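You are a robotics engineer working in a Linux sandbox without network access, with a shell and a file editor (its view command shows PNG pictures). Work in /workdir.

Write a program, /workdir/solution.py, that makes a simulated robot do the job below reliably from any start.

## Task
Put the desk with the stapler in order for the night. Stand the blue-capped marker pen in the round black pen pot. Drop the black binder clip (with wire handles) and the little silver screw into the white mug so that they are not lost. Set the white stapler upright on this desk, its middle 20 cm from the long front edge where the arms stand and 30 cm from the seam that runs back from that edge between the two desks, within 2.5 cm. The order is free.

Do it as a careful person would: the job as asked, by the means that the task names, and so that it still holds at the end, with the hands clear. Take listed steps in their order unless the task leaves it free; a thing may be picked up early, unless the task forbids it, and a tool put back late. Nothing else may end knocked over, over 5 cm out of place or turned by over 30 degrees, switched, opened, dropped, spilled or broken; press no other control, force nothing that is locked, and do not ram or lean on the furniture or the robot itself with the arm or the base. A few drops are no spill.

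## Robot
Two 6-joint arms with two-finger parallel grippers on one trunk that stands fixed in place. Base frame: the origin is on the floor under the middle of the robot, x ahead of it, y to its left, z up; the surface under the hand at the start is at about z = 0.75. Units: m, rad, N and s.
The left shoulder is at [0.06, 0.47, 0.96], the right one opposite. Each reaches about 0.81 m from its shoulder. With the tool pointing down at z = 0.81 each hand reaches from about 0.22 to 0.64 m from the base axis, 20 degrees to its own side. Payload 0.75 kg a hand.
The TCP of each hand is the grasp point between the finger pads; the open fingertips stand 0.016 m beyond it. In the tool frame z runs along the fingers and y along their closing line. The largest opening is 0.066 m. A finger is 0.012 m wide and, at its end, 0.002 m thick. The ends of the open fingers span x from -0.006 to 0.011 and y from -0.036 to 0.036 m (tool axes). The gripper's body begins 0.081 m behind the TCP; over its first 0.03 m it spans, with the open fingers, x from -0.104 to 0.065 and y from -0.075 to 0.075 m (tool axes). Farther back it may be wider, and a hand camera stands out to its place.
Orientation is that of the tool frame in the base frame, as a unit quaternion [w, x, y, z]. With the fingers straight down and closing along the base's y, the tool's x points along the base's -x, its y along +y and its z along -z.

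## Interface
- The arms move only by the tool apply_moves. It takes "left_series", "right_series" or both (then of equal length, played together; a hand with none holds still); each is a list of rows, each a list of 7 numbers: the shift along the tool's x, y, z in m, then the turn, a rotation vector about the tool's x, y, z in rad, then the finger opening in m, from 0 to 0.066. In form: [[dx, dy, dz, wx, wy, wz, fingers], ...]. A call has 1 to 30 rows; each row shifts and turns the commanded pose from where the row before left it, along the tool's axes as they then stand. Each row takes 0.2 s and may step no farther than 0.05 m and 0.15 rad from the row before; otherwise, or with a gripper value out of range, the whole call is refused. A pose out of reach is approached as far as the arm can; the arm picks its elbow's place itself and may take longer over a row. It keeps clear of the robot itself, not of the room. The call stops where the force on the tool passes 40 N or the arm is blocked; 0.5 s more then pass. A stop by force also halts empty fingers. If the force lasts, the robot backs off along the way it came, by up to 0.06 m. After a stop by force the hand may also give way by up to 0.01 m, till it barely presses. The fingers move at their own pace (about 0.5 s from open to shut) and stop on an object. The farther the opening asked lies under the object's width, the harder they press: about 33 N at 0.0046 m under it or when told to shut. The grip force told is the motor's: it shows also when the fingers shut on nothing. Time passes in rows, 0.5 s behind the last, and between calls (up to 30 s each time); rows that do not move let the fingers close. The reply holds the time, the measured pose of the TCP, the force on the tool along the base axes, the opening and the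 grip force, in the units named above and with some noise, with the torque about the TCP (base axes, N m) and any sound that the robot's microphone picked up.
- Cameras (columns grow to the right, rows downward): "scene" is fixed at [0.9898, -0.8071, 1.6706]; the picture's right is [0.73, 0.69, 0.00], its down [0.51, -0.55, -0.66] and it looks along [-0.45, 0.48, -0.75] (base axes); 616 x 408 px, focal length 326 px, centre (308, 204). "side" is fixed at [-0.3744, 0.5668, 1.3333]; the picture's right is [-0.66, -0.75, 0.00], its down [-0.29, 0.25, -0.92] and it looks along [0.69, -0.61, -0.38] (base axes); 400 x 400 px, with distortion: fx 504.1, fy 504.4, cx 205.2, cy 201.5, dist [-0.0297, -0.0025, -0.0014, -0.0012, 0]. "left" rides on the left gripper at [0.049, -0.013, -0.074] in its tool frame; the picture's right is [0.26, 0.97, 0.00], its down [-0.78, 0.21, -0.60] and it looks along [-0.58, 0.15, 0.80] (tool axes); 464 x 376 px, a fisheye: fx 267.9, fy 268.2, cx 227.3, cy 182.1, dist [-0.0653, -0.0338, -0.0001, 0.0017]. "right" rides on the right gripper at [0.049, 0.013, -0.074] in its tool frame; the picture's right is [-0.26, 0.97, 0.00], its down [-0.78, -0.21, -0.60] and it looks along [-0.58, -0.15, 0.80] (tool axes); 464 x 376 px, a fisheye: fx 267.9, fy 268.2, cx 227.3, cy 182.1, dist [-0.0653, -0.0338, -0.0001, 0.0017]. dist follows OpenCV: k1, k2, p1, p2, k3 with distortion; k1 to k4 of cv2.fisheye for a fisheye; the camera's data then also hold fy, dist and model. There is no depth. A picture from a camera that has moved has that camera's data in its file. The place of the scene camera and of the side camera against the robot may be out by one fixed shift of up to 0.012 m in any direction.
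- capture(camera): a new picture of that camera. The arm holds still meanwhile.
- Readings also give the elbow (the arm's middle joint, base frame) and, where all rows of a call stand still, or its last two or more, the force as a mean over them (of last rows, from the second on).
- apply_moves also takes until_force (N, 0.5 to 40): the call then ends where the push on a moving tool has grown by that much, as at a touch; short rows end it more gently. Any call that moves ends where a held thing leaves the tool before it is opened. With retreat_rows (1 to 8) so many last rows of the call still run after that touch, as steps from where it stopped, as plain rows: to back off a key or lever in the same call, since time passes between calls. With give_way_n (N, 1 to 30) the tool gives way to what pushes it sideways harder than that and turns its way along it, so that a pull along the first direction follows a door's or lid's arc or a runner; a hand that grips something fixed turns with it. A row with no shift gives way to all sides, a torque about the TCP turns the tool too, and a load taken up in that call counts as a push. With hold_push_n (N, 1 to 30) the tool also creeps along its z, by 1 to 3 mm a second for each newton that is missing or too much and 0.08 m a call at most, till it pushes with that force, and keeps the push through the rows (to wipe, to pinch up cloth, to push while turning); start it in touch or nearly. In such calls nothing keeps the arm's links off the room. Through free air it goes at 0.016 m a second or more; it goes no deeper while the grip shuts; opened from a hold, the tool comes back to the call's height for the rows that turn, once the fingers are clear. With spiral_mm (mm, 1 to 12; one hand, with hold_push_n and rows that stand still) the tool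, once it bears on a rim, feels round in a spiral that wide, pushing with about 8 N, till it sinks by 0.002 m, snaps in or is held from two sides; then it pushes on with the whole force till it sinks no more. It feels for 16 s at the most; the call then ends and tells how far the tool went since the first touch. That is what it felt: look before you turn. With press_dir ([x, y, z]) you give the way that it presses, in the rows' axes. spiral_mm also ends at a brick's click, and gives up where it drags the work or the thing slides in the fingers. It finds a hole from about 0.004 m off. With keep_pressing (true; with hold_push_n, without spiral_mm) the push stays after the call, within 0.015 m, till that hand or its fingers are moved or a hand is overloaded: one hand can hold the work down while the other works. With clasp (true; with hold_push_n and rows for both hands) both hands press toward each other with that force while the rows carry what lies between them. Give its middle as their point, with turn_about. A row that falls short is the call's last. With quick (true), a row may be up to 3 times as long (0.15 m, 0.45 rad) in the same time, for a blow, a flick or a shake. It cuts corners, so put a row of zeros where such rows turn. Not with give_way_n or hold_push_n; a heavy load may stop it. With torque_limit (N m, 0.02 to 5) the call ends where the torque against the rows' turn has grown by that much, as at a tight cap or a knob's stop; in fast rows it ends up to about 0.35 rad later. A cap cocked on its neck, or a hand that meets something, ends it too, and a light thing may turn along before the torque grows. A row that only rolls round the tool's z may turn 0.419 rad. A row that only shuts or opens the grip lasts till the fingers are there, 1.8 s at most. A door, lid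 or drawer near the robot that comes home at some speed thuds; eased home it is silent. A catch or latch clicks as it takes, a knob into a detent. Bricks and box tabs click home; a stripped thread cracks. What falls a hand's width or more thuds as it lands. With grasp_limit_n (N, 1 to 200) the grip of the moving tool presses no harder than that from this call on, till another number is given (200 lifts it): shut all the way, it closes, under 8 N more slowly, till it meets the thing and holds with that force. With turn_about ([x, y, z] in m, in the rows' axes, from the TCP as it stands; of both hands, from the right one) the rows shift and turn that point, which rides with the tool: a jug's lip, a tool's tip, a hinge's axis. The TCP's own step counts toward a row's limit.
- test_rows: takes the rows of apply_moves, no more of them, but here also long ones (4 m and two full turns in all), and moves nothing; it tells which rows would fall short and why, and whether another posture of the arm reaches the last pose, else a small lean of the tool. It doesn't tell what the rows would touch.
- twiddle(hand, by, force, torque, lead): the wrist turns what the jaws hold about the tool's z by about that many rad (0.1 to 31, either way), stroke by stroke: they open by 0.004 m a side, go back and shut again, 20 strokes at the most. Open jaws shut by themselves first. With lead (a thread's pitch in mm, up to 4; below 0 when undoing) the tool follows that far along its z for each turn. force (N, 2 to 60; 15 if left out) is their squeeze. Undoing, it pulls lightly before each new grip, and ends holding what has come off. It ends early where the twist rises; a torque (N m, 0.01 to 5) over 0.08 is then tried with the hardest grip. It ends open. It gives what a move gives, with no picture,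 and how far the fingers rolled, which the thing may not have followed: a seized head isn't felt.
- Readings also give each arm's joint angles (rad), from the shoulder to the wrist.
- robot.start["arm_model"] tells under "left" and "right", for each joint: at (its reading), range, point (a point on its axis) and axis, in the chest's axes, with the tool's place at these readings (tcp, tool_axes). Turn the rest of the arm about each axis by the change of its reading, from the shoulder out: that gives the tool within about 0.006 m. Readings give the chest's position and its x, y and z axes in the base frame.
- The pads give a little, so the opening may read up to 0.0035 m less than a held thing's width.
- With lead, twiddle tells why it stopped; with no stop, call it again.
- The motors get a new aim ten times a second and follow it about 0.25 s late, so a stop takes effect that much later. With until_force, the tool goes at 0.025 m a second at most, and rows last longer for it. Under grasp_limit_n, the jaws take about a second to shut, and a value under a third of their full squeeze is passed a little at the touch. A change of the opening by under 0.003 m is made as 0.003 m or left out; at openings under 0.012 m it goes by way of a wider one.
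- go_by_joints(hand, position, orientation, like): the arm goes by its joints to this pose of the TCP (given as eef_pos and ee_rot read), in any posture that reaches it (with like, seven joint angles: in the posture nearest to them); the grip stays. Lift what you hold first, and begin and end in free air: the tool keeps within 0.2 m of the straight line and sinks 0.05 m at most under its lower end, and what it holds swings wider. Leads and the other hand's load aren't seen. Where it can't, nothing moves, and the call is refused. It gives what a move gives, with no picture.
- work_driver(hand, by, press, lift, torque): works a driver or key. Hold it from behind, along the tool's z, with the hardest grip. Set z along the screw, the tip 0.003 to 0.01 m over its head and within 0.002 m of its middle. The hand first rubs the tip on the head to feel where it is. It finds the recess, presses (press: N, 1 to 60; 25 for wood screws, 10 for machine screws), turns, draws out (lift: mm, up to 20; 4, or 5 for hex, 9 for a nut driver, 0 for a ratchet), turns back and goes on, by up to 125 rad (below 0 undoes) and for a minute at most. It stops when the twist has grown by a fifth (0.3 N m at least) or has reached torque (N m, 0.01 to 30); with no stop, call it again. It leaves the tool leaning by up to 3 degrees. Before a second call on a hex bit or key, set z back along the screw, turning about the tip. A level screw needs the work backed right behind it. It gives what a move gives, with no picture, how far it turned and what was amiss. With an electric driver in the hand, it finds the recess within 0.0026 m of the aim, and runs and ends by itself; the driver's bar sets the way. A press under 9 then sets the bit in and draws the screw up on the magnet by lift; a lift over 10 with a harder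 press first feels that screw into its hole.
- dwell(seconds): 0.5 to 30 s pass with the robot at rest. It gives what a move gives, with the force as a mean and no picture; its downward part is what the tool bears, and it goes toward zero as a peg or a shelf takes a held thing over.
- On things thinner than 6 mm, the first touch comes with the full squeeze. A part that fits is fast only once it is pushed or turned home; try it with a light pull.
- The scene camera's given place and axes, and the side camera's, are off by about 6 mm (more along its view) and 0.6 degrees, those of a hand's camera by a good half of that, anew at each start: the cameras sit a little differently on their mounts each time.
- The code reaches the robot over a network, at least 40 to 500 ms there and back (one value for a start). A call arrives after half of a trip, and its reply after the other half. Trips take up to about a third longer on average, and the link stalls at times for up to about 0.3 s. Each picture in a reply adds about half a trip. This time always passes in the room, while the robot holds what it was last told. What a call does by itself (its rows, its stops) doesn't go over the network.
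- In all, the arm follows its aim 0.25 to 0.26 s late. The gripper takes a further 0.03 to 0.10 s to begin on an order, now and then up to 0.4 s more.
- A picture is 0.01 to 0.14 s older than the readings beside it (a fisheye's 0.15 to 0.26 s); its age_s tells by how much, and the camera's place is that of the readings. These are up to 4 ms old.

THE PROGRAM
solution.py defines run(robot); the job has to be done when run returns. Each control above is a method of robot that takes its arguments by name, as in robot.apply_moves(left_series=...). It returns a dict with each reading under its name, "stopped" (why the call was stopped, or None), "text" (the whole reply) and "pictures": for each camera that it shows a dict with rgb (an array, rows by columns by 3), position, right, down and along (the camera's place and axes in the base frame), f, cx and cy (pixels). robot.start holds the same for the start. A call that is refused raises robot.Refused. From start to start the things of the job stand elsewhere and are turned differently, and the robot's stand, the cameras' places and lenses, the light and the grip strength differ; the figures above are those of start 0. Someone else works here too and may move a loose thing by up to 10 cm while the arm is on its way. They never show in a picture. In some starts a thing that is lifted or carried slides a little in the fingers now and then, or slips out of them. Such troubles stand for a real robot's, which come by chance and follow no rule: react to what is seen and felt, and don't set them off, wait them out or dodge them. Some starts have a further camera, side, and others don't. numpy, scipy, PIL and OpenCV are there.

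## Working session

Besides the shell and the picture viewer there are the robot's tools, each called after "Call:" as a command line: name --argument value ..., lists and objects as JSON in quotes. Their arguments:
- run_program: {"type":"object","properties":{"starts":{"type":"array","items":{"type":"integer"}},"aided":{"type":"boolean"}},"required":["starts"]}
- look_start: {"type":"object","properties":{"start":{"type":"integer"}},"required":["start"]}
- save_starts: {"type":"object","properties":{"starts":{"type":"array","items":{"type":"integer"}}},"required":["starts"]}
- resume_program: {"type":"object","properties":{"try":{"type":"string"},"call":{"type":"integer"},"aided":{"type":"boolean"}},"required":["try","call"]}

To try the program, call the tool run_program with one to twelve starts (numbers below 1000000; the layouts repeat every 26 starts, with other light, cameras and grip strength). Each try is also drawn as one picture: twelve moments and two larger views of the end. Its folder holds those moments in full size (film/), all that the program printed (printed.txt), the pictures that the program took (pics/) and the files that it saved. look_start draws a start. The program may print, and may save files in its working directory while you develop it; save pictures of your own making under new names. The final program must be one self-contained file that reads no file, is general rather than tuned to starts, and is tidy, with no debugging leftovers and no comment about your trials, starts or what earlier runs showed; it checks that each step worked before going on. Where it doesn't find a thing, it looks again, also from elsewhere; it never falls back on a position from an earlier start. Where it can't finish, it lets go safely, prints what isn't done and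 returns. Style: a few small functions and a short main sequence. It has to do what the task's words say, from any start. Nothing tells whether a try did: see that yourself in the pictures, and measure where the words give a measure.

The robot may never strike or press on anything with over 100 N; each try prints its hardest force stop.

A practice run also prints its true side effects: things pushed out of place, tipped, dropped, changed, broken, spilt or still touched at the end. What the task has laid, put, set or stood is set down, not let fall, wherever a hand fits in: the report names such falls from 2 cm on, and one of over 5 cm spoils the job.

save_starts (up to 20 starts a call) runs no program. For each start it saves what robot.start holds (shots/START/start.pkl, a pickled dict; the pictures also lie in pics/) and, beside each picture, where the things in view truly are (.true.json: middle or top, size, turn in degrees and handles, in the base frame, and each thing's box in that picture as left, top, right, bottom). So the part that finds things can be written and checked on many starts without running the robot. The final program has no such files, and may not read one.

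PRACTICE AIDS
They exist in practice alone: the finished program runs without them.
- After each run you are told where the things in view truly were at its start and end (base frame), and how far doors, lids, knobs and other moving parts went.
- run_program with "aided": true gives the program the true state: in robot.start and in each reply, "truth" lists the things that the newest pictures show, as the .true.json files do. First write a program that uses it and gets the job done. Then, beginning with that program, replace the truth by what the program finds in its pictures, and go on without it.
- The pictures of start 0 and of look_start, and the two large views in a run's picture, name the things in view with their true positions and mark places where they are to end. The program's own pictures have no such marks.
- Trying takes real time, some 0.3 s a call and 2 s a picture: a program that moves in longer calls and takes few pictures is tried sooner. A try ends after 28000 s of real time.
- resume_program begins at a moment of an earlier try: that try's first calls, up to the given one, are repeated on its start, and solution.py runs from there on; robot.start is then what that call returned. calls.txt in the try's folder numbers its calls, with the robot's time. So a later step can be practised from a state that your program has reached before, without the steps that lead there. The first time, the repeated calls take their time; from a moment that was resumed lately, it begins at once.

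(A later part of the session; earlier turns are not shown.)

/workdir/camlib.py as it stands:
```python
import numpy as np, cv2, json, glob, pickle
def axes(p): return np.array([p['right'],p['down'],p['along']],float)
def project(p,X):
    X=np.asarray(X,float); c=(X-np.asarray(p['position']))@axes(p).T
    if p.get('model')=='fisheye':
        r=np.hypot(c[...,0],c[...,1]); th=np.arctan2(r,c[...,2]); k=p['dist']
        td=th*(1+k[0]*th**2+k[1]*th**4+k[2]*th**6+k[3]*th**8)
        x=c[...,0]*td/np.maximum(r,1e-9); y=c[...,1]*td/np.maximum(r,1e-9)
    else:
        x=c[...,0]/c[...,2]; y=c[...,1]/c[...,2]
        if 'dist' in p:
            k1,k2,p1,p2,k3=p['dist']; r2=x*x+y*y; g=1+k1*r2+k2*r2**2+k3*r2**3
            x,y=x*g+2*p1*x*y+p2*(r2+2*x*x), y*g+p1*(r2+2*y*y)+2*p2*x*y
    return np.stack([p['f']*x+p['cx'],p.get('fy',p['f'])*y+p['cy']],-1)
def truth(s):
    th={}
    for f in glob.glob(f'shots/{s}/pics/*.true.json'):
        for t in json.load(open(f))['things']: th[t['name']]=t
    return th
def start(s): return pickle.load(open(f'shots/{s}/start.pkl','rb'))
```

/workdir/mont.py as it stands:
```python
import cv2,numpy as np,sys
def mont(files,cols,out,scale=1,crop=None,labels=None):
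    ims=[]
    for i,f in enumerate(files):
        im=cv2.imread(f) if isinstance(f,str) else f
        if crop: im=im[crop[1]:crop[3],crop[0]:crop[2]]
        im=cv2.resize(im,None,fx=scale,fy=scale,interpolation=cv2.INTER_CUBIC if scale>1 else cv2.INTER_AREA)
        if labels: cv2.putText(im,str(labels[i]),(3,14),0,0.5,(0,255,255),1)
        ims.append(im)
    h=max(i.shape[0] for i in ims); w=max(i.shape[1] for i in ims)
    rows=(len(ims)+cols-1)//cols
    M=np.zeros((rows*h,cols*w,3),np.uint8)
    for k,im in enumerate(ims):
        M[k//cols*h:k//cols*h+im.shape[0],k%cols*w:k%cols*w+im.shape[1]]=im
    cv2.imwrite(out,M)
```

Call:
run_program --starts '[1,27,53]'

```text
start 1: the program ran to its end; ended at 56 s after 69 calls; force stops 0; side effects: none; picture: runs/003_start1/film.png
truly, at the start (base frame, m): marker pen middle [0.261, -0.16, 0.759], turned -126.0 degrees; pen pot middle [0.479, -0.148, 0.799], turned 90.0 degrees; furniture screw middle [0.404, 0.201, 0.756], turned -28.0 degrees; mug middle [0.576, 0.278, 0.797], turned -12.0 degrees; binder clip middle [0.462, 0.131, 0.758], turned -125.0 degrees; stapler middle [0.617, 0.092, 0.763], turned -81.0 degrees; front right desk top [0.44, -0.15, 0.75], turned -90.0 degrees; stapler arm middle [0.617, 0.091, 0.792], turned to 0.0 degrees (shut 0.0, open 7.0); staple magazine middle [0.616, 0.094, 0.771], turned to -0.0 degrees (shut 0.0, open 6.0)
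truly, at the end (base frame, m): marker pen middle [0.261, -0.16, 0.759], turned -126.0 degrees; pen pot middle [0.479, -0.148, 0.799], turned 90.0 degrees; furniture screw middle [0.404, 0.201, 0.756], turned -28.0 degrees; mug middle [0.576, 0.278, 0.797], turned -12.0 degrees; binder clip middle [0.462, 0.131, 0.758], turned -125.0 degrees; stapler middle [0.617, 0.092, 0.763], turned -81.0 degrees; front right desk top [0.44, -0.15, 0.75], turned -90.0 degrees; stapler arm middle [0.617, 0.091, 0.792], turned to 0.0 degrees (shut 0.0, open 7.0); staple magazine middle [0.616, 0.094, 0.771], turned to -0.0 degrees (shut 0.0, open 6.0); camera ball head middle [0.694, 0.161, 0.767], turned -90.0 degrees; phone stand cradle middle [0.708, 0.062, 0.787], turned to 0.0 degrees (shut 0.0, open 50.0); phone stand middle [0.704, 0.059, 0.76], turned -81.0 degrees; ball head thumb screw middle [0.696, 0.189, 0.768], turned to 0.0 degrees (shut 0.0, open 180.0); ball head camera plate middle [0.717, 0.142, 0.767], turned to -0.0 degrees (shut 0.0, open 120.0)
truly, parts that move: stapler arm turns from 0 (shut) to 7 (open) degrees: 0 at the start, 0 to 0 on the way, 0 at the end; staple magazine turns from 0 (shut) to 6 (open) degrees: -0 at the start, -0 to -0 on the way, -0 at the end; ball head thumb screw turns from 0 (shut) to 180 (open) degrees: 0 at the start, 0 to 0 on the way, 0 at the end; ball head camera plate turns from 0 (shut) to 120 (open) degrees: -0 at the start, -0 to -0 on the way, -0 at the end; phone stand cradle turns from 0 (shut) to 50 (open) degrees: 0 at the start, 0 to 0 on the way, 0 at the end

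start 27: the program ran to its end; ended at 57 s after 69 calls; force stops 0; side effects: none; picture: runs/003_start27/film.png
truly, at the start (base frame, m): marker pen middle [0.261, -0.16, 0.759], turned -125.0 degrees; pen pot middle [0.479, -0.148, 0.799], turned 90.0 degrees; furniture screw middle [0.404, 0.201, 0.756], turned -28.0 degrees; mug middle [0.576, 0.278, 0.797], turned -12.0 degrees; binder clip middle [0.462, 0.131, 0.758], turned -125.0 degrees; stapler middle [0.617, 0.092, 0.763], turned -81.0 degrees; front right desk top [0.44, -0.15, 0.75], turned -90.0 degrees; stapler arm middle [0.617, 0.091, 0.792], turned to 0.0 degrees (shut 0.0, open 7.0); ball head thumb screw middle [0.696, 0.19, 0.768], turned to 0.0 degrees (shut 0.0, open 180.0); camera ball head middle [0.693, 0.161, 0.767], turned -90.0 degrees; ball head camera plate middle [0.717, 0.142, 0.767], turned to -0.0 degrees (shut 0.0, open 120.0); phone stand cradle middle [0.708, 0.062, 0.787], turned to 0.0 degrees (shut 0.0, open 50.0)
truly, at the end (base frame, m): marker pen middle [0.261, -0.16, 0.759], turned -125.0 degrees; pen pot middle [0.479, -0.148, 0.799], turned 90.0 degrees; furniture screw middle [0.404, 0.201, 0.756], turned -28.0 degrees; mug middle [0.576, 0.278, 0.797], turned -12.0 degrees; binder clip middle [0.462, 0.131, 0.758], turned -125.0 degrees; stapler middle [0.617, 0.092, 0.763], turned -81.0 degrees; front right desk top [0.44, -0.15, 0.75], turned -90.0 degrees; stapler arm middle [0.617, 0.091, 0.792], turned to 0.0 degrees (shut 0.0, open 7.0); staple magazine middle [0.616, 0.094, 0.771], turned to -0.0 degrees (shut 0.0, open 6.0); camera ball head middle [0.693, 0.161, 0.767], turned -90.0 degrees; phone stand cradle middle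 [0.708, 0.062, 0.787], turned to 0.0 degrees (shut 0.0, open 50.0); phone stand middle [0.704, 0.059, 0.76], turned -81.0 degrees; ball head thumb screw middle [0.696, 0.19, 0.768], turned to 0.0 degrees (shut 0.0, open 180.0); ball head camera plate middle [0.717, 0.142, 0.767], turned to -0.0 degrees (shut 0.0, open 120.0)
truly, parts that move: stapler arm turns from 0 (shut) to 7 (open) degrees: 0 at the start, 0 to 0 on the way, 0 at the end; ball head thumb screw turns from 0 (shut) to 180 (open) degrees: 0 at the start, 0 to 0 on the way, 0 at the end; ball head camera plate turns from 0 (shut) to 120 (open) degrees: -0 at the start, -0 to -0 on the way, -0 at the end; phone stand cradle turns from 0 (shut) to 50 (open) degrees: 0 at the start, 0 to 0 on the way, 0 at the end; staple magazine turns from 0 (shut) to 6 (open) degrees: -0 at the start, -0 to -0 on the way, -0 at the end

start 53: the program ran to its end; ended at 58 s after 69 calls; force stops 0; side effects: none; picture: runs/003_start53/film.png
truly, at the start (base frame, m): marker pen middle [0.261, -0.16, 0.759], turned -126.0 degrees; pen pot middle [0.479, -0.148, 0.799], turned 90.0 degrees; furniture screw middle [0.404, 0.201, 0.756], turned -28.0 degrees; mug middle [0.576, 0.278, 0.797], turned -12.0 degrees; binder clip middle [0.462, 0.131, 0.758], turned -125.0 degrees; stapler middle [0.617, 0.092, 0.763], turned -81.0 degrees; front right desk top [0.44, -0.15, 0.75], turned -90.0 degrees; stapler arm middle [0.617, 0.091, 0.792], turned to 0.0 degrees (shut 0.0, open 7.0); staple magazine middle [0.616, 0.094, 0.771], turned to -0.0 degrees (shut 0.0, open 6.0); camera ball head middle [0.694, 0.161, 0.767], turned -90.0 degrees; ball head thumb screw middle [0.696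, 0.189, 0.768], turned to 0.0 degrees (shut 0.0, open 180.0); phone stand cradle middle [0.708, 0.062, 0.787], turned to 0.0 degrees (shut 0.0, open 50.0); ball head camera plate middle [0.717, 0.142, 0.767], turned to -0.0 degrees (shut 0.0, open 120.0)
truly, at the end (base frame, m): marker pen middle [0.261, -0.16, 0.759], turned -126.0 degrees; pen pot middle [0.479, -0.148, 0.799], turned 90.0 degrees; furniture screw middle [0.404, 0.201, 0.756], turned -28.0 degrees; mug middle [0.576, 0.278, 0.797], turned -12.0 degrees; binder clip middle [0.462, 0.131, 0.758], turned -125.0 degrees; stapler middle [0.617, 0.092, 0.763], turned -81.0 degrees; front right desk top [0.44, -0.15, 0.75], turned -90.0 degrees; stapler arm middle [0.617, 0.091, 0.792], turned to 0.0 degrees (shut 0.0, open 7.0); staple magazine middle [0.616, 0.094, 0.771], turned to -0.0 degrees (shut 0.0, open 6.0); camera ball head middle [0.694, 0.161, 0.767], turned -90.0 degrees; phone stand cradle middle [0.708, 0.062, 0.787], turned to 0.0 degrees (shut 0.0, open 50.0); phone stand middle [0.704, 0.059, 0.76], turned -81.0 degrees; ball head thumb screw middle [0.696, 0.189, 0.768], turned to 0.0 degrees (shut 0.0, open 180.0); ball head camera plate middle [0.717, 0.142, 0.767], turned to -0.0 degrees (shut 0.0, open 120.0)
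truly, parts that move: stapler arm turns from 0 (shut) to 7 (open) degrees: 0 at the start, 0 to 0 on the way, 0 at the end; staple magazine turns from 0 (shut) to 6 (open) degrees: -0 at the start, -0 to -0 on the way, -0 at the end; ball head thumb screw turns from 0 (shut) to 180 (open) degrees: 0 at the start, 0 to 0 on the way, 0 at the end; phone stand cradle turns from 0 (shut) to 50 (open) degrees: 0 at the start, 0 to 0 on the way, 0 at the end; ball head camera plate turns from 0 (shut) to 120 (open) degrees: -0 at the start, -0 to -0 on the way, -0 at the end
```

```bash
cd /workdir; python3 -c "
from mont import *
import glob
f=sorted(glob.glob('runs/003_start1/pics/*_left.png'))[1:]
mont(f,7,'v/a.png',0.58,labels=range(len(f)))
"
```

```text
(no output)
```

View /workdir/v/a.png

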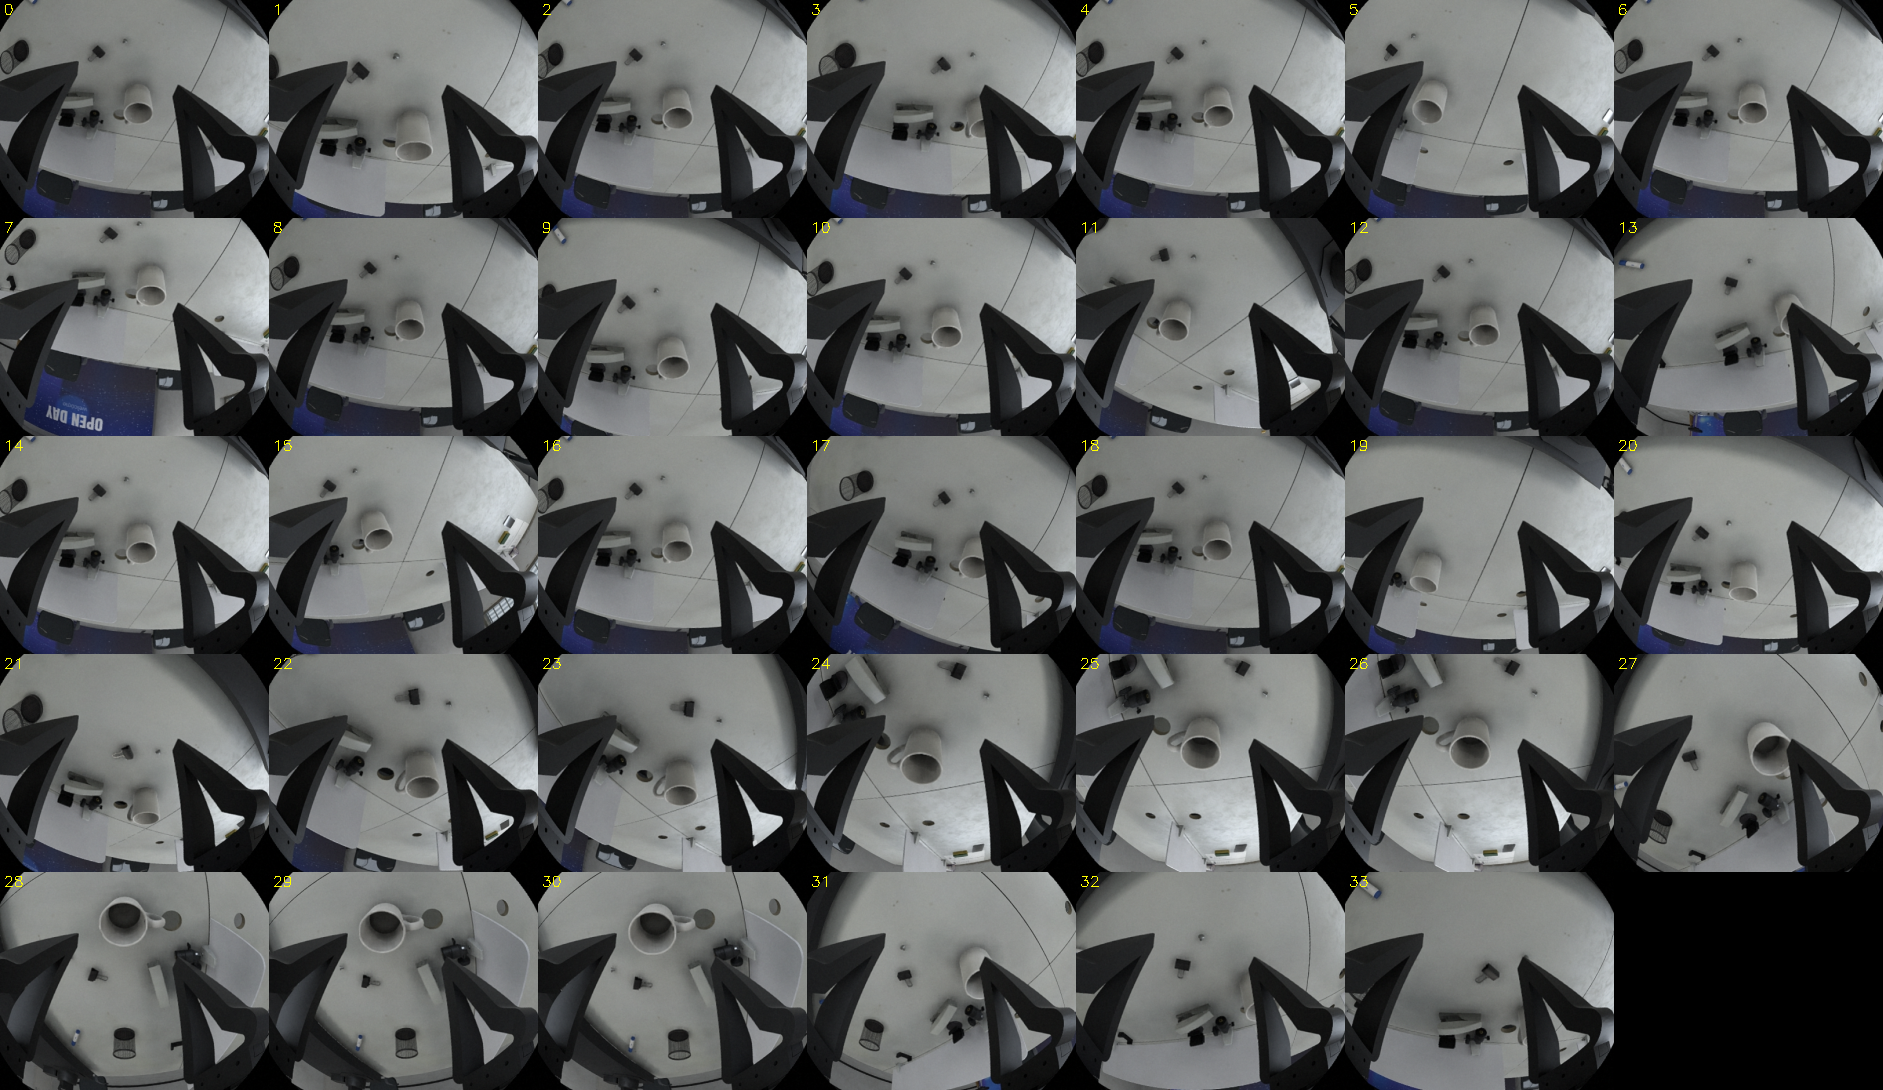

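```bash
cd /workdir; cat > kin.py <<'E'
import numpy as np
from scipy.spatial.transform import Rotation as Rot
def pose(r,h):
    q=r[h+'_ee_rot']; return np.array(r[h+'_eef_pos']), Rot.from_quat([q[1],q[2],q[3],q[0]]).as_matrix()
def fk(m,q,chest=np.array([0,0,0.96]),jac=False):
    R=np.eye(3);t=np.zeros(3);ax=[];pt=[]
    for a,p,q0,qi in zip(np.array(m['axis']),np.array(m['point']),m['at'],q):
        ax.append(R@a);pt.append(R@p+t+chest)
        Ri=Rot.from_rotvec(a*(qi-q0)).as_matrix()
        t=t+R@(p-Ri@p);R=R@Ri
    P=R@m['tcp']+t+chest; RR=R@np.array(m['tool_axes']).T
    if jac:
        ax=np.array(ax);pt=np.array(pt)
        return P,RR,np.vstack([np.cross(ax,P-pt).T,ax.T]),pt
    return P,RR
def ik(m,p,R,q):
    q=np.array(q,float)
    for i in range(50):
        P,RR,J,_=fk(m,q,jac=True)
        e=np.r_[p-P,Rot.from_matrix(R@RR.T).as_rotvec()]
        d=np.linalg.solve(J.T@J+1e-5*np.eye(7),J.T@e); q+=d*min(1,0.3/np.abs(d).max())
        if np.abs(e).max()<1e-5:break
    return q,np.abs(e).max()
E
python3 -c "
from kin import *
import pickle
np.set_printoptions(suppress=True,linewidth=200)
st,L=pickle.load(open('runs/003_start1/log.pkl','rb'))
m=st['arm_model']['left']
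for i,l in enumerate(L):
    p,R=pose(l['r'],'left'); q=l['r']['left_joint angles']; P,RR=fk(m,q)
    qc,e=ik(m,*l['cmd'],q)
    print(i,l['cmd'][0],((p-l['cmd'][0])*1e3).round(1),np.degrees(Rot.from_matrix(R@l['cmd'][1].T).as_rotvec()).round(1),'fk',((P-p)*1e3).round(1),'dq',((q-qc)*1e3).round(0),round(e,4),q)
print(L[25]['r']['text'])
"
```

```text
0 [0.35 0.2  1.08] [-3.3  4.4  2.3] [ 0.1 -0.3 -0.1] fk [-0.2  0.2  0.3] dq [ -1. -22.   0.  20.  -3.  -1.  -2.] 0.0 [0.749, 0.108, 0.0, 1.361, -0.003, 1.67, 0.747]
1 [0.35 0.2  0.95] [ 0.8 -0.6  6.4] [-0.2 -0.6 -0.1] fk [ 0.1  0.4 -0.2] dq [  0. -10.   0.  -8.  -3.   8.   0.] 0.0 [0.75, 0.168, 0.0, 1.707, -0.003, 1.257, 0.749]
2 [0.35 0.2  1.08] [  1.1  -1.4 -11. ] [1.3 1.  0. ] fk [-0.1  0.1 -0.2] dq [ 2. 22.  0.  8. -3. -2.  1.] 0.0 [0.752, 0.152, 0.0, 1.349, -0.003, 1.669, 0.75]
3 [0.35 0.1  1.05] [ 0.8  1.4 -0.4] [ 0.2 -0.2 -0.1] fk [-0.4 -0.2 -0.4] dq [ 0. -3.  0.  8. -5. -4. -4.] 0.0 [0.906, 0.4, 0.0, 1.051, -0.005, 1.691, 0.901]
4 [0.35 0.2  1.08] [ 3.  -5.6 -8.2] [ 1.   0.5 -0.1] fk [-0.1  0.3  0.2] dq [  7.  31.   0. -15.  -5.   3.   7.] 0.0 [0.757, 0.161, 0.0, 1.326, -0.005, 1.674, 0.756]
5 [0.35 0.35 1.05] [ 0.4 -3.  -2.1] [ 0.5  0.7 -0.2] fk [-0.1  0.4 -0.4] dq [ 9. 15.  0. -7. -2.  8.  7.] 0.0 [0.401, -0.134, 0.0, 1.765, -0.002, 1.527, 0.398]
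6 [0.35 0.2  1.08] [-0.8  3.3  1.1] [ 0.  -0.3 -0.1] fk [-0.5 -0.   0.1] dq [ -3. -13.   0.  13.  -2.  -2.  -5.] 0.0 [0.747, 0.117, 0.0, 1.354, -0.002, 1.669, 0.744]
7 [0.35 0.2  1.08] [ 1.2 -2.4 -6. ] [0.8 1.4 0. ] fk [ 0.1 -0.1  0.5] dq [ -3.  24.   0. -16.  11.  15.  -6.] 0.0 [0.88, -0.009, 0.0, 1.569, -0.262, 1.386, 0.901]
8 [0.35 0.2  1.08] [-1.4  1.6  2.2] [ 0.  -0.8  0. ] fk [-0.  -0.1  0.1] dq [  4. -15.   0.  12.  -9.  -8.   1.] 0.0 [0.754, 0.115, 0.0, 1.353, -0.009, 1.663, 0.75]
9 [0.35 0.2  1.05] [-1.1  1.7  2.7] [ 0.1 -0.7 -0.1] fk [-0.3 -0.1  0.1] dq [  3. -14.   0.   8.  -9.  -4.  -1.] 0.0 [0.672, 0.25, 0.0, 1.286, 0.157, 1.801, 0.689]
10 [0.35 0.2  1.08] [ 2.5 -0.8 -6.9] [0.6 1.4 0.1] fk [-0.4 -0.4 -0.3] dq [-6. 24.  0. -8.  9. 10. -5.] 0.0 [0.744, 0.154, 0.0, 1.333, 0.009, 1.681, 0.744]
11 [0.35 0.2  1.08] [ 2.1 -1.  -6.8] [ 0.8  1.  -0.3] fk [ 0.1 -0.   0.5] dq [-2. 21.  0. -6.  1.  6. -7.] 0.0 [0.747, 0.15, 0.0, 1.335, 0.002, 1.677, 1.265]
12 [0.35 0.2  1.08] [ 1.6 -1.6 -6.8] [0.8 1.  0.5] fk [ 0.1 -0.   0.5] dq [-1. 20.  0. -6.  2.  6.  8.] 0.0 [0.749, 0.15, 0.0, 1.335, 0.002, 1.677, 0.757]
13 [0.35 0.2  1.08] [ 1.4 -1.8 -6.8] [0.7 1.  0.5] fk [0.3 0.1 0.5] dq [-1. 20.  0. -6.  2.  6.  9.] 0.0 [0.749, 0.15, 0.0, 1.335, 0.002, 1.677, 0.234]
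14 [0.35 0.2  1.08] [ 1.4 -1.8 -6.8] [ 0.8  1.  -0.2] fk [0.3 0.2 0.5] dq [-1. 20.  0. -6.  2.  6. -4.] 0.0 [0.749, 0.15, 0.0, 1.335, 0.002, 1.677, 0.745]
15 [0.35 0.2  1.08] [-1.1  1.8  2.5] [-0.5 -0.   0.2] fk [-0.2 -0.   0.3] dq [ -3. -13.   0.   7.   6.  -3.   1.] 0.0 [0.859, 0.298, 0.0, 1.133, -0.237, 1.962, 0.798]
16 [0.35 0.2  1.08] [ 1.8 -3.5 -6. ] [1.6 0.6 0. ] fk [ 0.1 -0.  -0.5] dq [  9.  31.   0. -20. -12.  17.   8.] 0.0 [0.759, 0.161, 0.0, 1.321, -0.012, 1.688, 0.757]
17 [0.35 0.2  1.08] [ 1.9 -2.1 -5.9] [1.2 0.8 0.2] fk [ 0.2  0.1 -0.1] dq [  6.  23.   0. -12. -12.   9.  15.] 0.0 [0.614, 0.003, 0.0, 1.557, 0.278, 1.405, 0.599]
18 [0.35 0.2  1.08] [-1.4  0.9  2.4] [-0.5 -0.2  0.1] fk [-0.5 -0.   0.3] dq [ -1. -13.   0.   8.   5.  -4.   1.] 0.0 [0.749, 0.117, 0.0, 1.349, 0.005, 1.667, 0.75]
19 [0.25 0.35 1.  ] [ 1.4 -3.1  0.8] [0.1 0.3 0.2] fk [-0.1 -0.5  0. ] dq [  9.  13.   0. -13.   2.   5.  12.] 0.0 [0.572, -0.412, 0.0, 2.178, 0.002, 1.381, 0.574]
20 [0.25 0.2  1.  ] [0.1 4.6 1.9] [-0.2 -0.5  0.3] fk [0.  0.1 0.3] dq [ -6. -19.   0.  13.  -4.  -3.  -0.] 0.0 [0.951, -0.093, 0.0, 1.873, -0.003, 1.354, 0.956]
21 [0.3  0.05 1.  ] [-0.5  0.2  1.9] [ 0.1 -0.3 -0.1] fk [-0.2  0.1 -0.8] dq [ 3. -4.  0.  2. -4. -0.  1.] 0.0 [1.054, 0.445, 0.0, 1.14, -0.003, 1.555, 1.401]
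22 [0.45 0.1  1.  ] [-3.2  1.7  3. ] [-0.  -0.4  0. ] fk [-0.4 -0.2  0.1] dq [  4. -26.   0.  37.  -4. -14.   3.] 0.0 [0.763, 0.693, 0.0, 0.71, -0.003, 1.735, 1.285]
23 [0.45 0.   1.  ] [-1.  73.7  2. ] [  0.1  -0.2 -28.8] fk [-0.3  0.1 -0.3] dq [ -82.  -36.    0.    0.   -4.   37. -586.] 0.0386 [0.796, 0.925, 0.0, 0.276, -0.003, 1.941, 1.513]
24 [0.45 0.1  1.  ] [ 47.6  59.6 -16.9] [  0.7   1.9 -29.6] fk [-0.5 -0.3 -0.1] dq [-141.   22.    0.   19.   -0.   -4. -657.] 0.0 [0.618, 0.74, 0.0, 0.693, 0.0, 1.744, 1.672]
25 [0.55 0.2  1.05] [-28.4 -31.5 -36.9] [ -0.   -0.3 -45.3] fk [ 0.1 -0.3 -0. ] dq [  76.   47.    0.    0.   -0.  -53. -716.] 0.0222 [0.579, 0.915, 0.0, 0.255, 0.0, 1.965, 1.707]
26 [0.6  0.35 1.05] [ -76.8 -179.8  -39. ] [ -0.1  -0.1 -65.1] fk [ 0.2  0.2 -0.1] dq [ 356.  184.    0. -257.   -0.   73. -780.] 0.016 [0.574, 0.934, 0.0, 0.225, 0.0, 1.981, 1.707]
27 [0.45 0.35 1.05] [ 10.8 -45.5 -50.8] [ -0.4   1.3 -64.6] fk [ 0.3 -0.1  0. ] dq [ 165.   89.    0.   37. -155. -137. -972.] 0.0 [0.44, 0.375, 0.0, 1.269, -0.106, 1.655, -0.691]
28 [0.5  0.45 1.05] [  68.2 -145.5  -38. ] [  0.   -0.3 -64.7] fk [0.4 0.3 0.3] dq [ 268.  427.    0. -579.    1.  148. -860.] 0.0 [0.314, 0.71, 0.0, 0.648, 0.0, 1.78, -1.688]
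29 [0.5  0.55 1.05] [  89.  -236.8  -34.4] [ -0.4  -0.7 -33.1] fk [0.4 0.1 0.2] dq [ 466.  609.    0. -949.    6.  326. -111.] 0.0 [0.286, 0.918, 0.0, 0.239, 0.005, 1.97, -1.862]
30 [0.55 0.55 1.  ] [  39.4 -237.1    8.6] [-0.3  0.1 -4.5] fk [0.1 0.3 0.3] dq [ 448.  426.    0. -806.    6.  381.  372.] 0.0 [0.286, 0.927, 0.0, 0.246, 0.005, 1.969, -1.885]
31 [0.35 0.55 1.  ] [  43.5 -220.4    1.6] [ 0.2  1.3 -4.8] fk [0.6 0.1 0.5] dq [ 665.  209.    0. -245.    4.   56.  580.] 0.0 [0.396, 0.04, 0.0, 1.717, 0.003, 1.405, -0.737]
32 [0.3  0.45 0.95] [  34.3 -212.8   13.8] [-0.5 -0.8 -5. ] fk [ 0.  -0.1 -0.2] dq [ 622.  358.    0. -429.   -2.   57.  535.] 0.0 [0.705, 0.042, 0.0, 1.847, -0.002, 1.239, 0.094]
33 [0.3  0.3  0.93] [  18.1 -210.9   10.2] [-0.2 -0.3 -4.8] fk [-0.3  0.1 -0.1] dq [ 361.  497.    0. -709.   -3.  206.  279.] 0.0 [0.977, 0.387, 0.0, 1.438, -0.003, 1.311, 0.894]
clock: 40.1
left_eef_pos: [0.5216, 0.1685, 1.0131]
left_ee_rot: [0.001, -0.535, 0.845, -0.002]
left_force: [-8.8, 5.3, -2.6]
left_moment: [-0.15, -0.3, 0.0]
left_grip_width: 0.066
left_gripper_force: 0.0
left_joint angles: [0.579, 0.915, 0.0, 0.255, 0.0, 1.965, 1.707]
left_elbow: [0.289, 0.32, 1.0961]
left hand out of reach, approached as far as the arm can: row 1 (row 1: the arm is stretched; short by 0.01 m and 0.017 rad)
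right_eef_pos: [0.3011, -0.4002, 1.1]
right_ee_rot: [-0.004, 0.0, 1.0, 0.005]
right_force: [13.6, 3.7, 7.8]
right_moment: [-0.04, -0.09, -0.01]
right_grip_width: 0.066
right_gripper_force: 0.0
right_joint angles: [0.272, -0.346, 0.0, 1.791, 0.012, 1.702, 0.272]
right_elbow: [0.016, -0.4819, 1.2621]
left joints allow a turn about the tool's z of: [4.712, -1.222]
chest position: [0.0001, 0.0, 0.96]
chest axes: [[1.0, 0.0, 0.0], [0.0, 1.0, 0.0], [0.0, 0.0, 1.0]]
```

```bash
cd /workdir; cat > gt.py <<'E'
import numpy as np, cv2, pickle, sys
from camlib import *
from kin import *
from scipy.optimize import least_squares, minimize
from scipy.ndimage import map_coordinates
np.set_printoptions(suppress=True,linewidth=200)
def moved(p,x):
    q=dict(p); A=axes(p)@Rot.from_rotvec(x[:3]).as_matrix().T
    q['right'],q['down'],q['along']=A; q['position']=p['position']+x[3:6]; return q
def circle(c,r,n=40):
    a=np.arange(n)*2*np.pi/n; return np.array(c)+r*np.c_[np.cos(a),np.sin(a),0*a], np.c_[-np.sin(a),np.cos(a),0*a]
def line(a,b,n):
    a=np.array(a);b=np.array(b); return np.linspace(a,b,n), np.tile((b-a)/np.linalg.norm(b-a),(n,1))
def finger_mask(ims):
    m=np.max([i.mean(2) for i in ims],0); return cv2.erode((m>95).astype(np.uint8),np.ones((7,7)))
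def ridge(g,s):
    g=cv2.GaussianBlur(np.log(g+10),(0,0),s)
    xx=cv2.Sobel(g,cv2.CV_32F,2,0);yy=cv2.Sobel(g,cv2.CV_32F,0,2);xy=cv2.Sobel(g,cv2.CV_32F,1,1)
    return xx,xy,yy
def score(p,H,mask,curves,w=None):
    tot=0
    for X,T,sign,wt in curves:
        u=project(p,X); t=project(p,X+1e-3*T)-u; t/=np.linalg.norm(t,axis=1)[:,None]+1e-12; n=np.c_[-t[:,1],t[:,0]]
        f=lambda a: map_coordinates(a,u[:,::-1].T,order=1)
        v=(f(H[0])*n[:,0]**2+2*f(H[1])*n[:,0]*n[:,1]+f(H[2])*n[:,1]**2)*sign*f(mask)
        tot+=wt*np.tanh(v/w).sum()
    return tot
if __name__=='__main__':
  for run in sys.argv[1:]:
    st,L=pickle.load(open(f'runs/{run}/log.pkl','rb'))
    P=[l['c']['pictures']['left'] for l in L]
    mask=finger_mask([p['rgb'] for p in P]).astype(np.float32)
    mug=np.array([0.576,0.278,0.845])-0.019*np.array([np.cos(np.radians(-12)),np.sin(np.radians(-12)),0])
    curves=[(*line([0.25,0.45,0.75],[1.2,0.45,0.75],60),1,1),(*line([0.75,0.27,0.75],[0.75,0.65,0.75],30),1,1),(*circle(mug,0.037),-1,0.7),(*circle([0.479,-0.148,0.846],0.038),1,0.5)]
    out=[];ims=[]
    for p,l in zip(P,L):
        g=p['rgb'].mean(2).astype(np.float32)
        H=ridge(g,2.5)
        G=np.radians(np.arange(-5,5.1,1.25)); c=[(score(moved(p,np.array([a,b,d,0,0,0])),H,mask,curves,0.02),a,b,d) for a in G for b in G for d in G]
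        c.sort(reverse=True); best=None
        H1=ridge(g,1.2)
        for cc in c[:3]:
            x=np.r_[cc[1:],0,0,0]; sc=np.array([0.01]*3+[0.003]*3)
            for HH,w in ((H,0.03),(H1,0.15)):
                r=minimize(lambda z:-score(moved(p,z*sc),HH,mask,curves,w)+0.02*(z[3:]**2).sum(),x/sc,method='Nelder-Mead',options=dict(initial_simplex=x/sc+np.vstack([np.zeros(6),np.eye(6)*0.7]),xatol=0.02,fatol=0.01)); x=r.x*sc
            if best is None or r.fun<best[0]: best=(r.fun,x)
        x=best[1]; q=moved(p,x); out.append(x)
        tp,tR=pose(l['r'],'left'); dR=Rot.from_rotvec(x[:3]).as_matrix(); tt=q['position']+dR@(tp-p['position'])
        print(len(out)-1,round(best[0]),'rot base',np.degrees(x[:3]).round(1),'rot tool',np.degrees(tR.T@x[:3]).round(1),'cam',(x[3:]*1e3).round(0),'tcp',((tt-tp)*1e3).round(0))
        im=p['rgb'][...,::-1].copy()
        for X,*_ in curves+[(np.array([[0.404,0.201,0.756],[0.462,0.131,0.758]]),)]:
            for u in project(q,X): cv2.circle(im,tuple(int(round(a)) for a in u),1,(0,0,255),-1)
        ims.append(im)
    pickle.dump(out,open(f'runs/{run}/gt.pkl','wb'))
    from mont import mont
    mont(ims[:34:3],4,f'v/gt_{run}.png')
E
time python3 gt.py 003_start1
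```

```text
0 -100 rot base [ 0.4 -0.7  1.6] rot tool [-0.4 -0.7 -1.6] cam [ 5. -1.  3.] tcp [6. 1. 4.]
1 -74 rot base [ 0.6 -0.8  1.6] rot tool [-0.6 -0.8 -1.6] cam [10. -4. -1.] tcp [10. -2. -1.]
2 -91 rot base [ 0.5 -0.8  1.5] rot tool [-0.5 -0.8 -1.5] cam [ 5. -5. -0.] tcp [ 5. -3.  1.]
3 -60 rot base [-0.1 -1.1  1.5] rot tool [ 0.1 -1.1 -1.5] cam [ 2. -1. -1.] tcp [ 3.  1. -0.]
4 -94 rot base [ 0.3 -0.9  1.4] rot tool [-0.3 -0.8 -1.5] cam [ 5. -7.  3.] tcp [ 5. -5.  4.]
5 -104 rot base [ 1.2 -0.5  1. ] rot tool [-1.2 -0.5 -1.1] cam [ 8. -6.  2.] tcp [ 9. -4.  3.]
6 -101 rot base [ 0.4 -0.7  1.7] rot tool [-0.4 -0.7 -1.7] cam [ 6. -0.  2.] tcp [6. 2. 3.]
7 -92 rot base [-0.2 -0.2  1.3] rot tool [-0.3 -0.2 -1.2] cam [ 5. -5.  5.] tcp [ 5. -4.  5.]
8 -101 rot base [ 0.5 -1.2  1.5] rot tool [-0.5 -1.2 -1.5] cam [ 5. -4.  2.] tcp [ 6. -3.  3.]
9 -85 rot base [ 0.9 -1.1  1.8] rot tool [-0.4 -1.1 -2. ] cam [ 7. -4. -1.] tcp [ 8. -2.  0.]
10 -94 rot base [0.5 0.  1.6] rot tool [-0.4  0.  -1.6] cam [ 6. -5.  2.] tcp [ 6. -3.  2.]
11 -95 rot base [ 0.8 -0.7  1.5] rot tool [-0.3 -1.  -1.5] cam [ 7. -4. -3.] tcp [ 7. -2. -2.]
12 -94 rot base [ 0.5 -0.8  1.8] rot tool [-0.5 -0.8 -1.9] cam [ 5. -4.  2.] tcp [ 5. -2.  3.]
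13 -43 rot base [ 0.  -0.9  1.8] rot tool [-0.4 -0.8 -1.8] cam [ 9. -2. -1.] tcp [11. -0.  0.]
14 -93 rot base [ 0.5 -0.7  1. ] rot tool [-0.5 -0.7 -1. ] cam [ 5. -4.  3.] tcp [ 6. -2.  4.]
15 -98 rot base [ 0.5 -0.8  1.5] rot tool [-0.5 -0.3 -1.7] cam [15. -5. -5.] tcp [15. -3. -4.]
16 -91 rot base [ 0.8 -0.8  1.5] rot tool [-0.8 -0.7 -1.5] cam [ 5. -5.  3.] tcp [ 5. -3.  4.]
17 -80 rot base [ 1.2 -0.7  1.5] rot tool [-1.2 -1.2 -1.2] cam [ 4. -3.  1.] tcp [5. 0. 1.]
18 -98 rot base [ 0.1 -0.7  1.6] rot tool [-0.1 -0.7 -1.6] cam [ 5. -4.  3.] tcp [ 5. -3.  3.]
19 -95 rot base [ 0.7 -0.7  0.9] rot tool [-0.7 -0.7 -0.9] cam [ 6. -5.  7.] tcp [ 7. -3.  8.]
20 -70 rot base [ 0.3 -0.6  1.7] rot tool [-0.3 -0.6 -1.7] cam [13. -3.  0.] tcp [13. -2.  1.]
21 -78 rot base [ 0.2 -0.8  1.2] rot tool [ 0.1 -0.9 -1.2] cam [ 2. -1.  0.] tcp [ 2. -0.  1.]
22 -84 rot base [ 1.  -0.9  1.9] rot tool [-0.5 -1.3 -1.9] cam [  6.   1. -11.] tcp [  6.   3. -10.]
23 -78 rot base [ 0.7 -1.   2.2] rot tool [ 0.1 -1.2 -2.2] cam [  9.   2. -10.] tcp [ 8.  4. -9.]
24 -75 rot base [ 1.3 -0.7  1.6] rot tool [ 0.  -1.4 -1.7] cam [  3.  -1. -10.] tcp [ 2.  0. -8.]
25 -76 rot base [ 1.2 -1.   2.1] rot tool [ 0.4 -1.5 -2.1] cam [ 4. -1. -8.] tcp [ 3.  1. -7.]
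26 -75 rot base [ 1.4 -0.4  2.4] rot tool [-0.2 -1.4 -2.4] cam [ 5. -2. -9.] tcp [ 4. -0. -8.]
27 -91 rot base [ 0.5 -0.3  1.2] rot tool [-0.2  0.3 -1.3] cam [ 9. -3.  1.] tcp [10. -2.  1.]
28 -64 rot base [0.3 0.7 1.3] rot tool [ 0.7  0.  -1.3] cam [ 8. -5. -7.] tcp [ 8. -5. -7.]
29 -60 rot base [-0.1 -2.2  0.9] rot tool [-1.8  1.1 -0.9] cam [ 1. -5.  0.] tcp [ 5. -6. -0.]
30 -59 rot base [-0.1 -2.9  0.8] rot tool [-2.5  1.6 -0.8] cam [-3. -5.  0.] tcp [ 1. -5. -0.]
31 -92 rot base [ 0.1 -0.7  0.4] rot tool [-0.7 -0.3 -0.4] cam [ 9. -0.  1.] tcp [10.  0.  1.]
32 -45 rot base [-1.  -1.9  0.1] rot tool [-0.2 -2.2 -0.1] cam [1. 6. 1.] tcp [3. 5. 3.]
33 -39 rot base [ 0.1 -1.2  0.7] rot tool [-0.2 -1.2 -0.7] cam [ 5. -1. -3.] tcp [ 7. -1. -2.]
real	0m29.363s
user	0m29.294s
sys	0m0.192s
```

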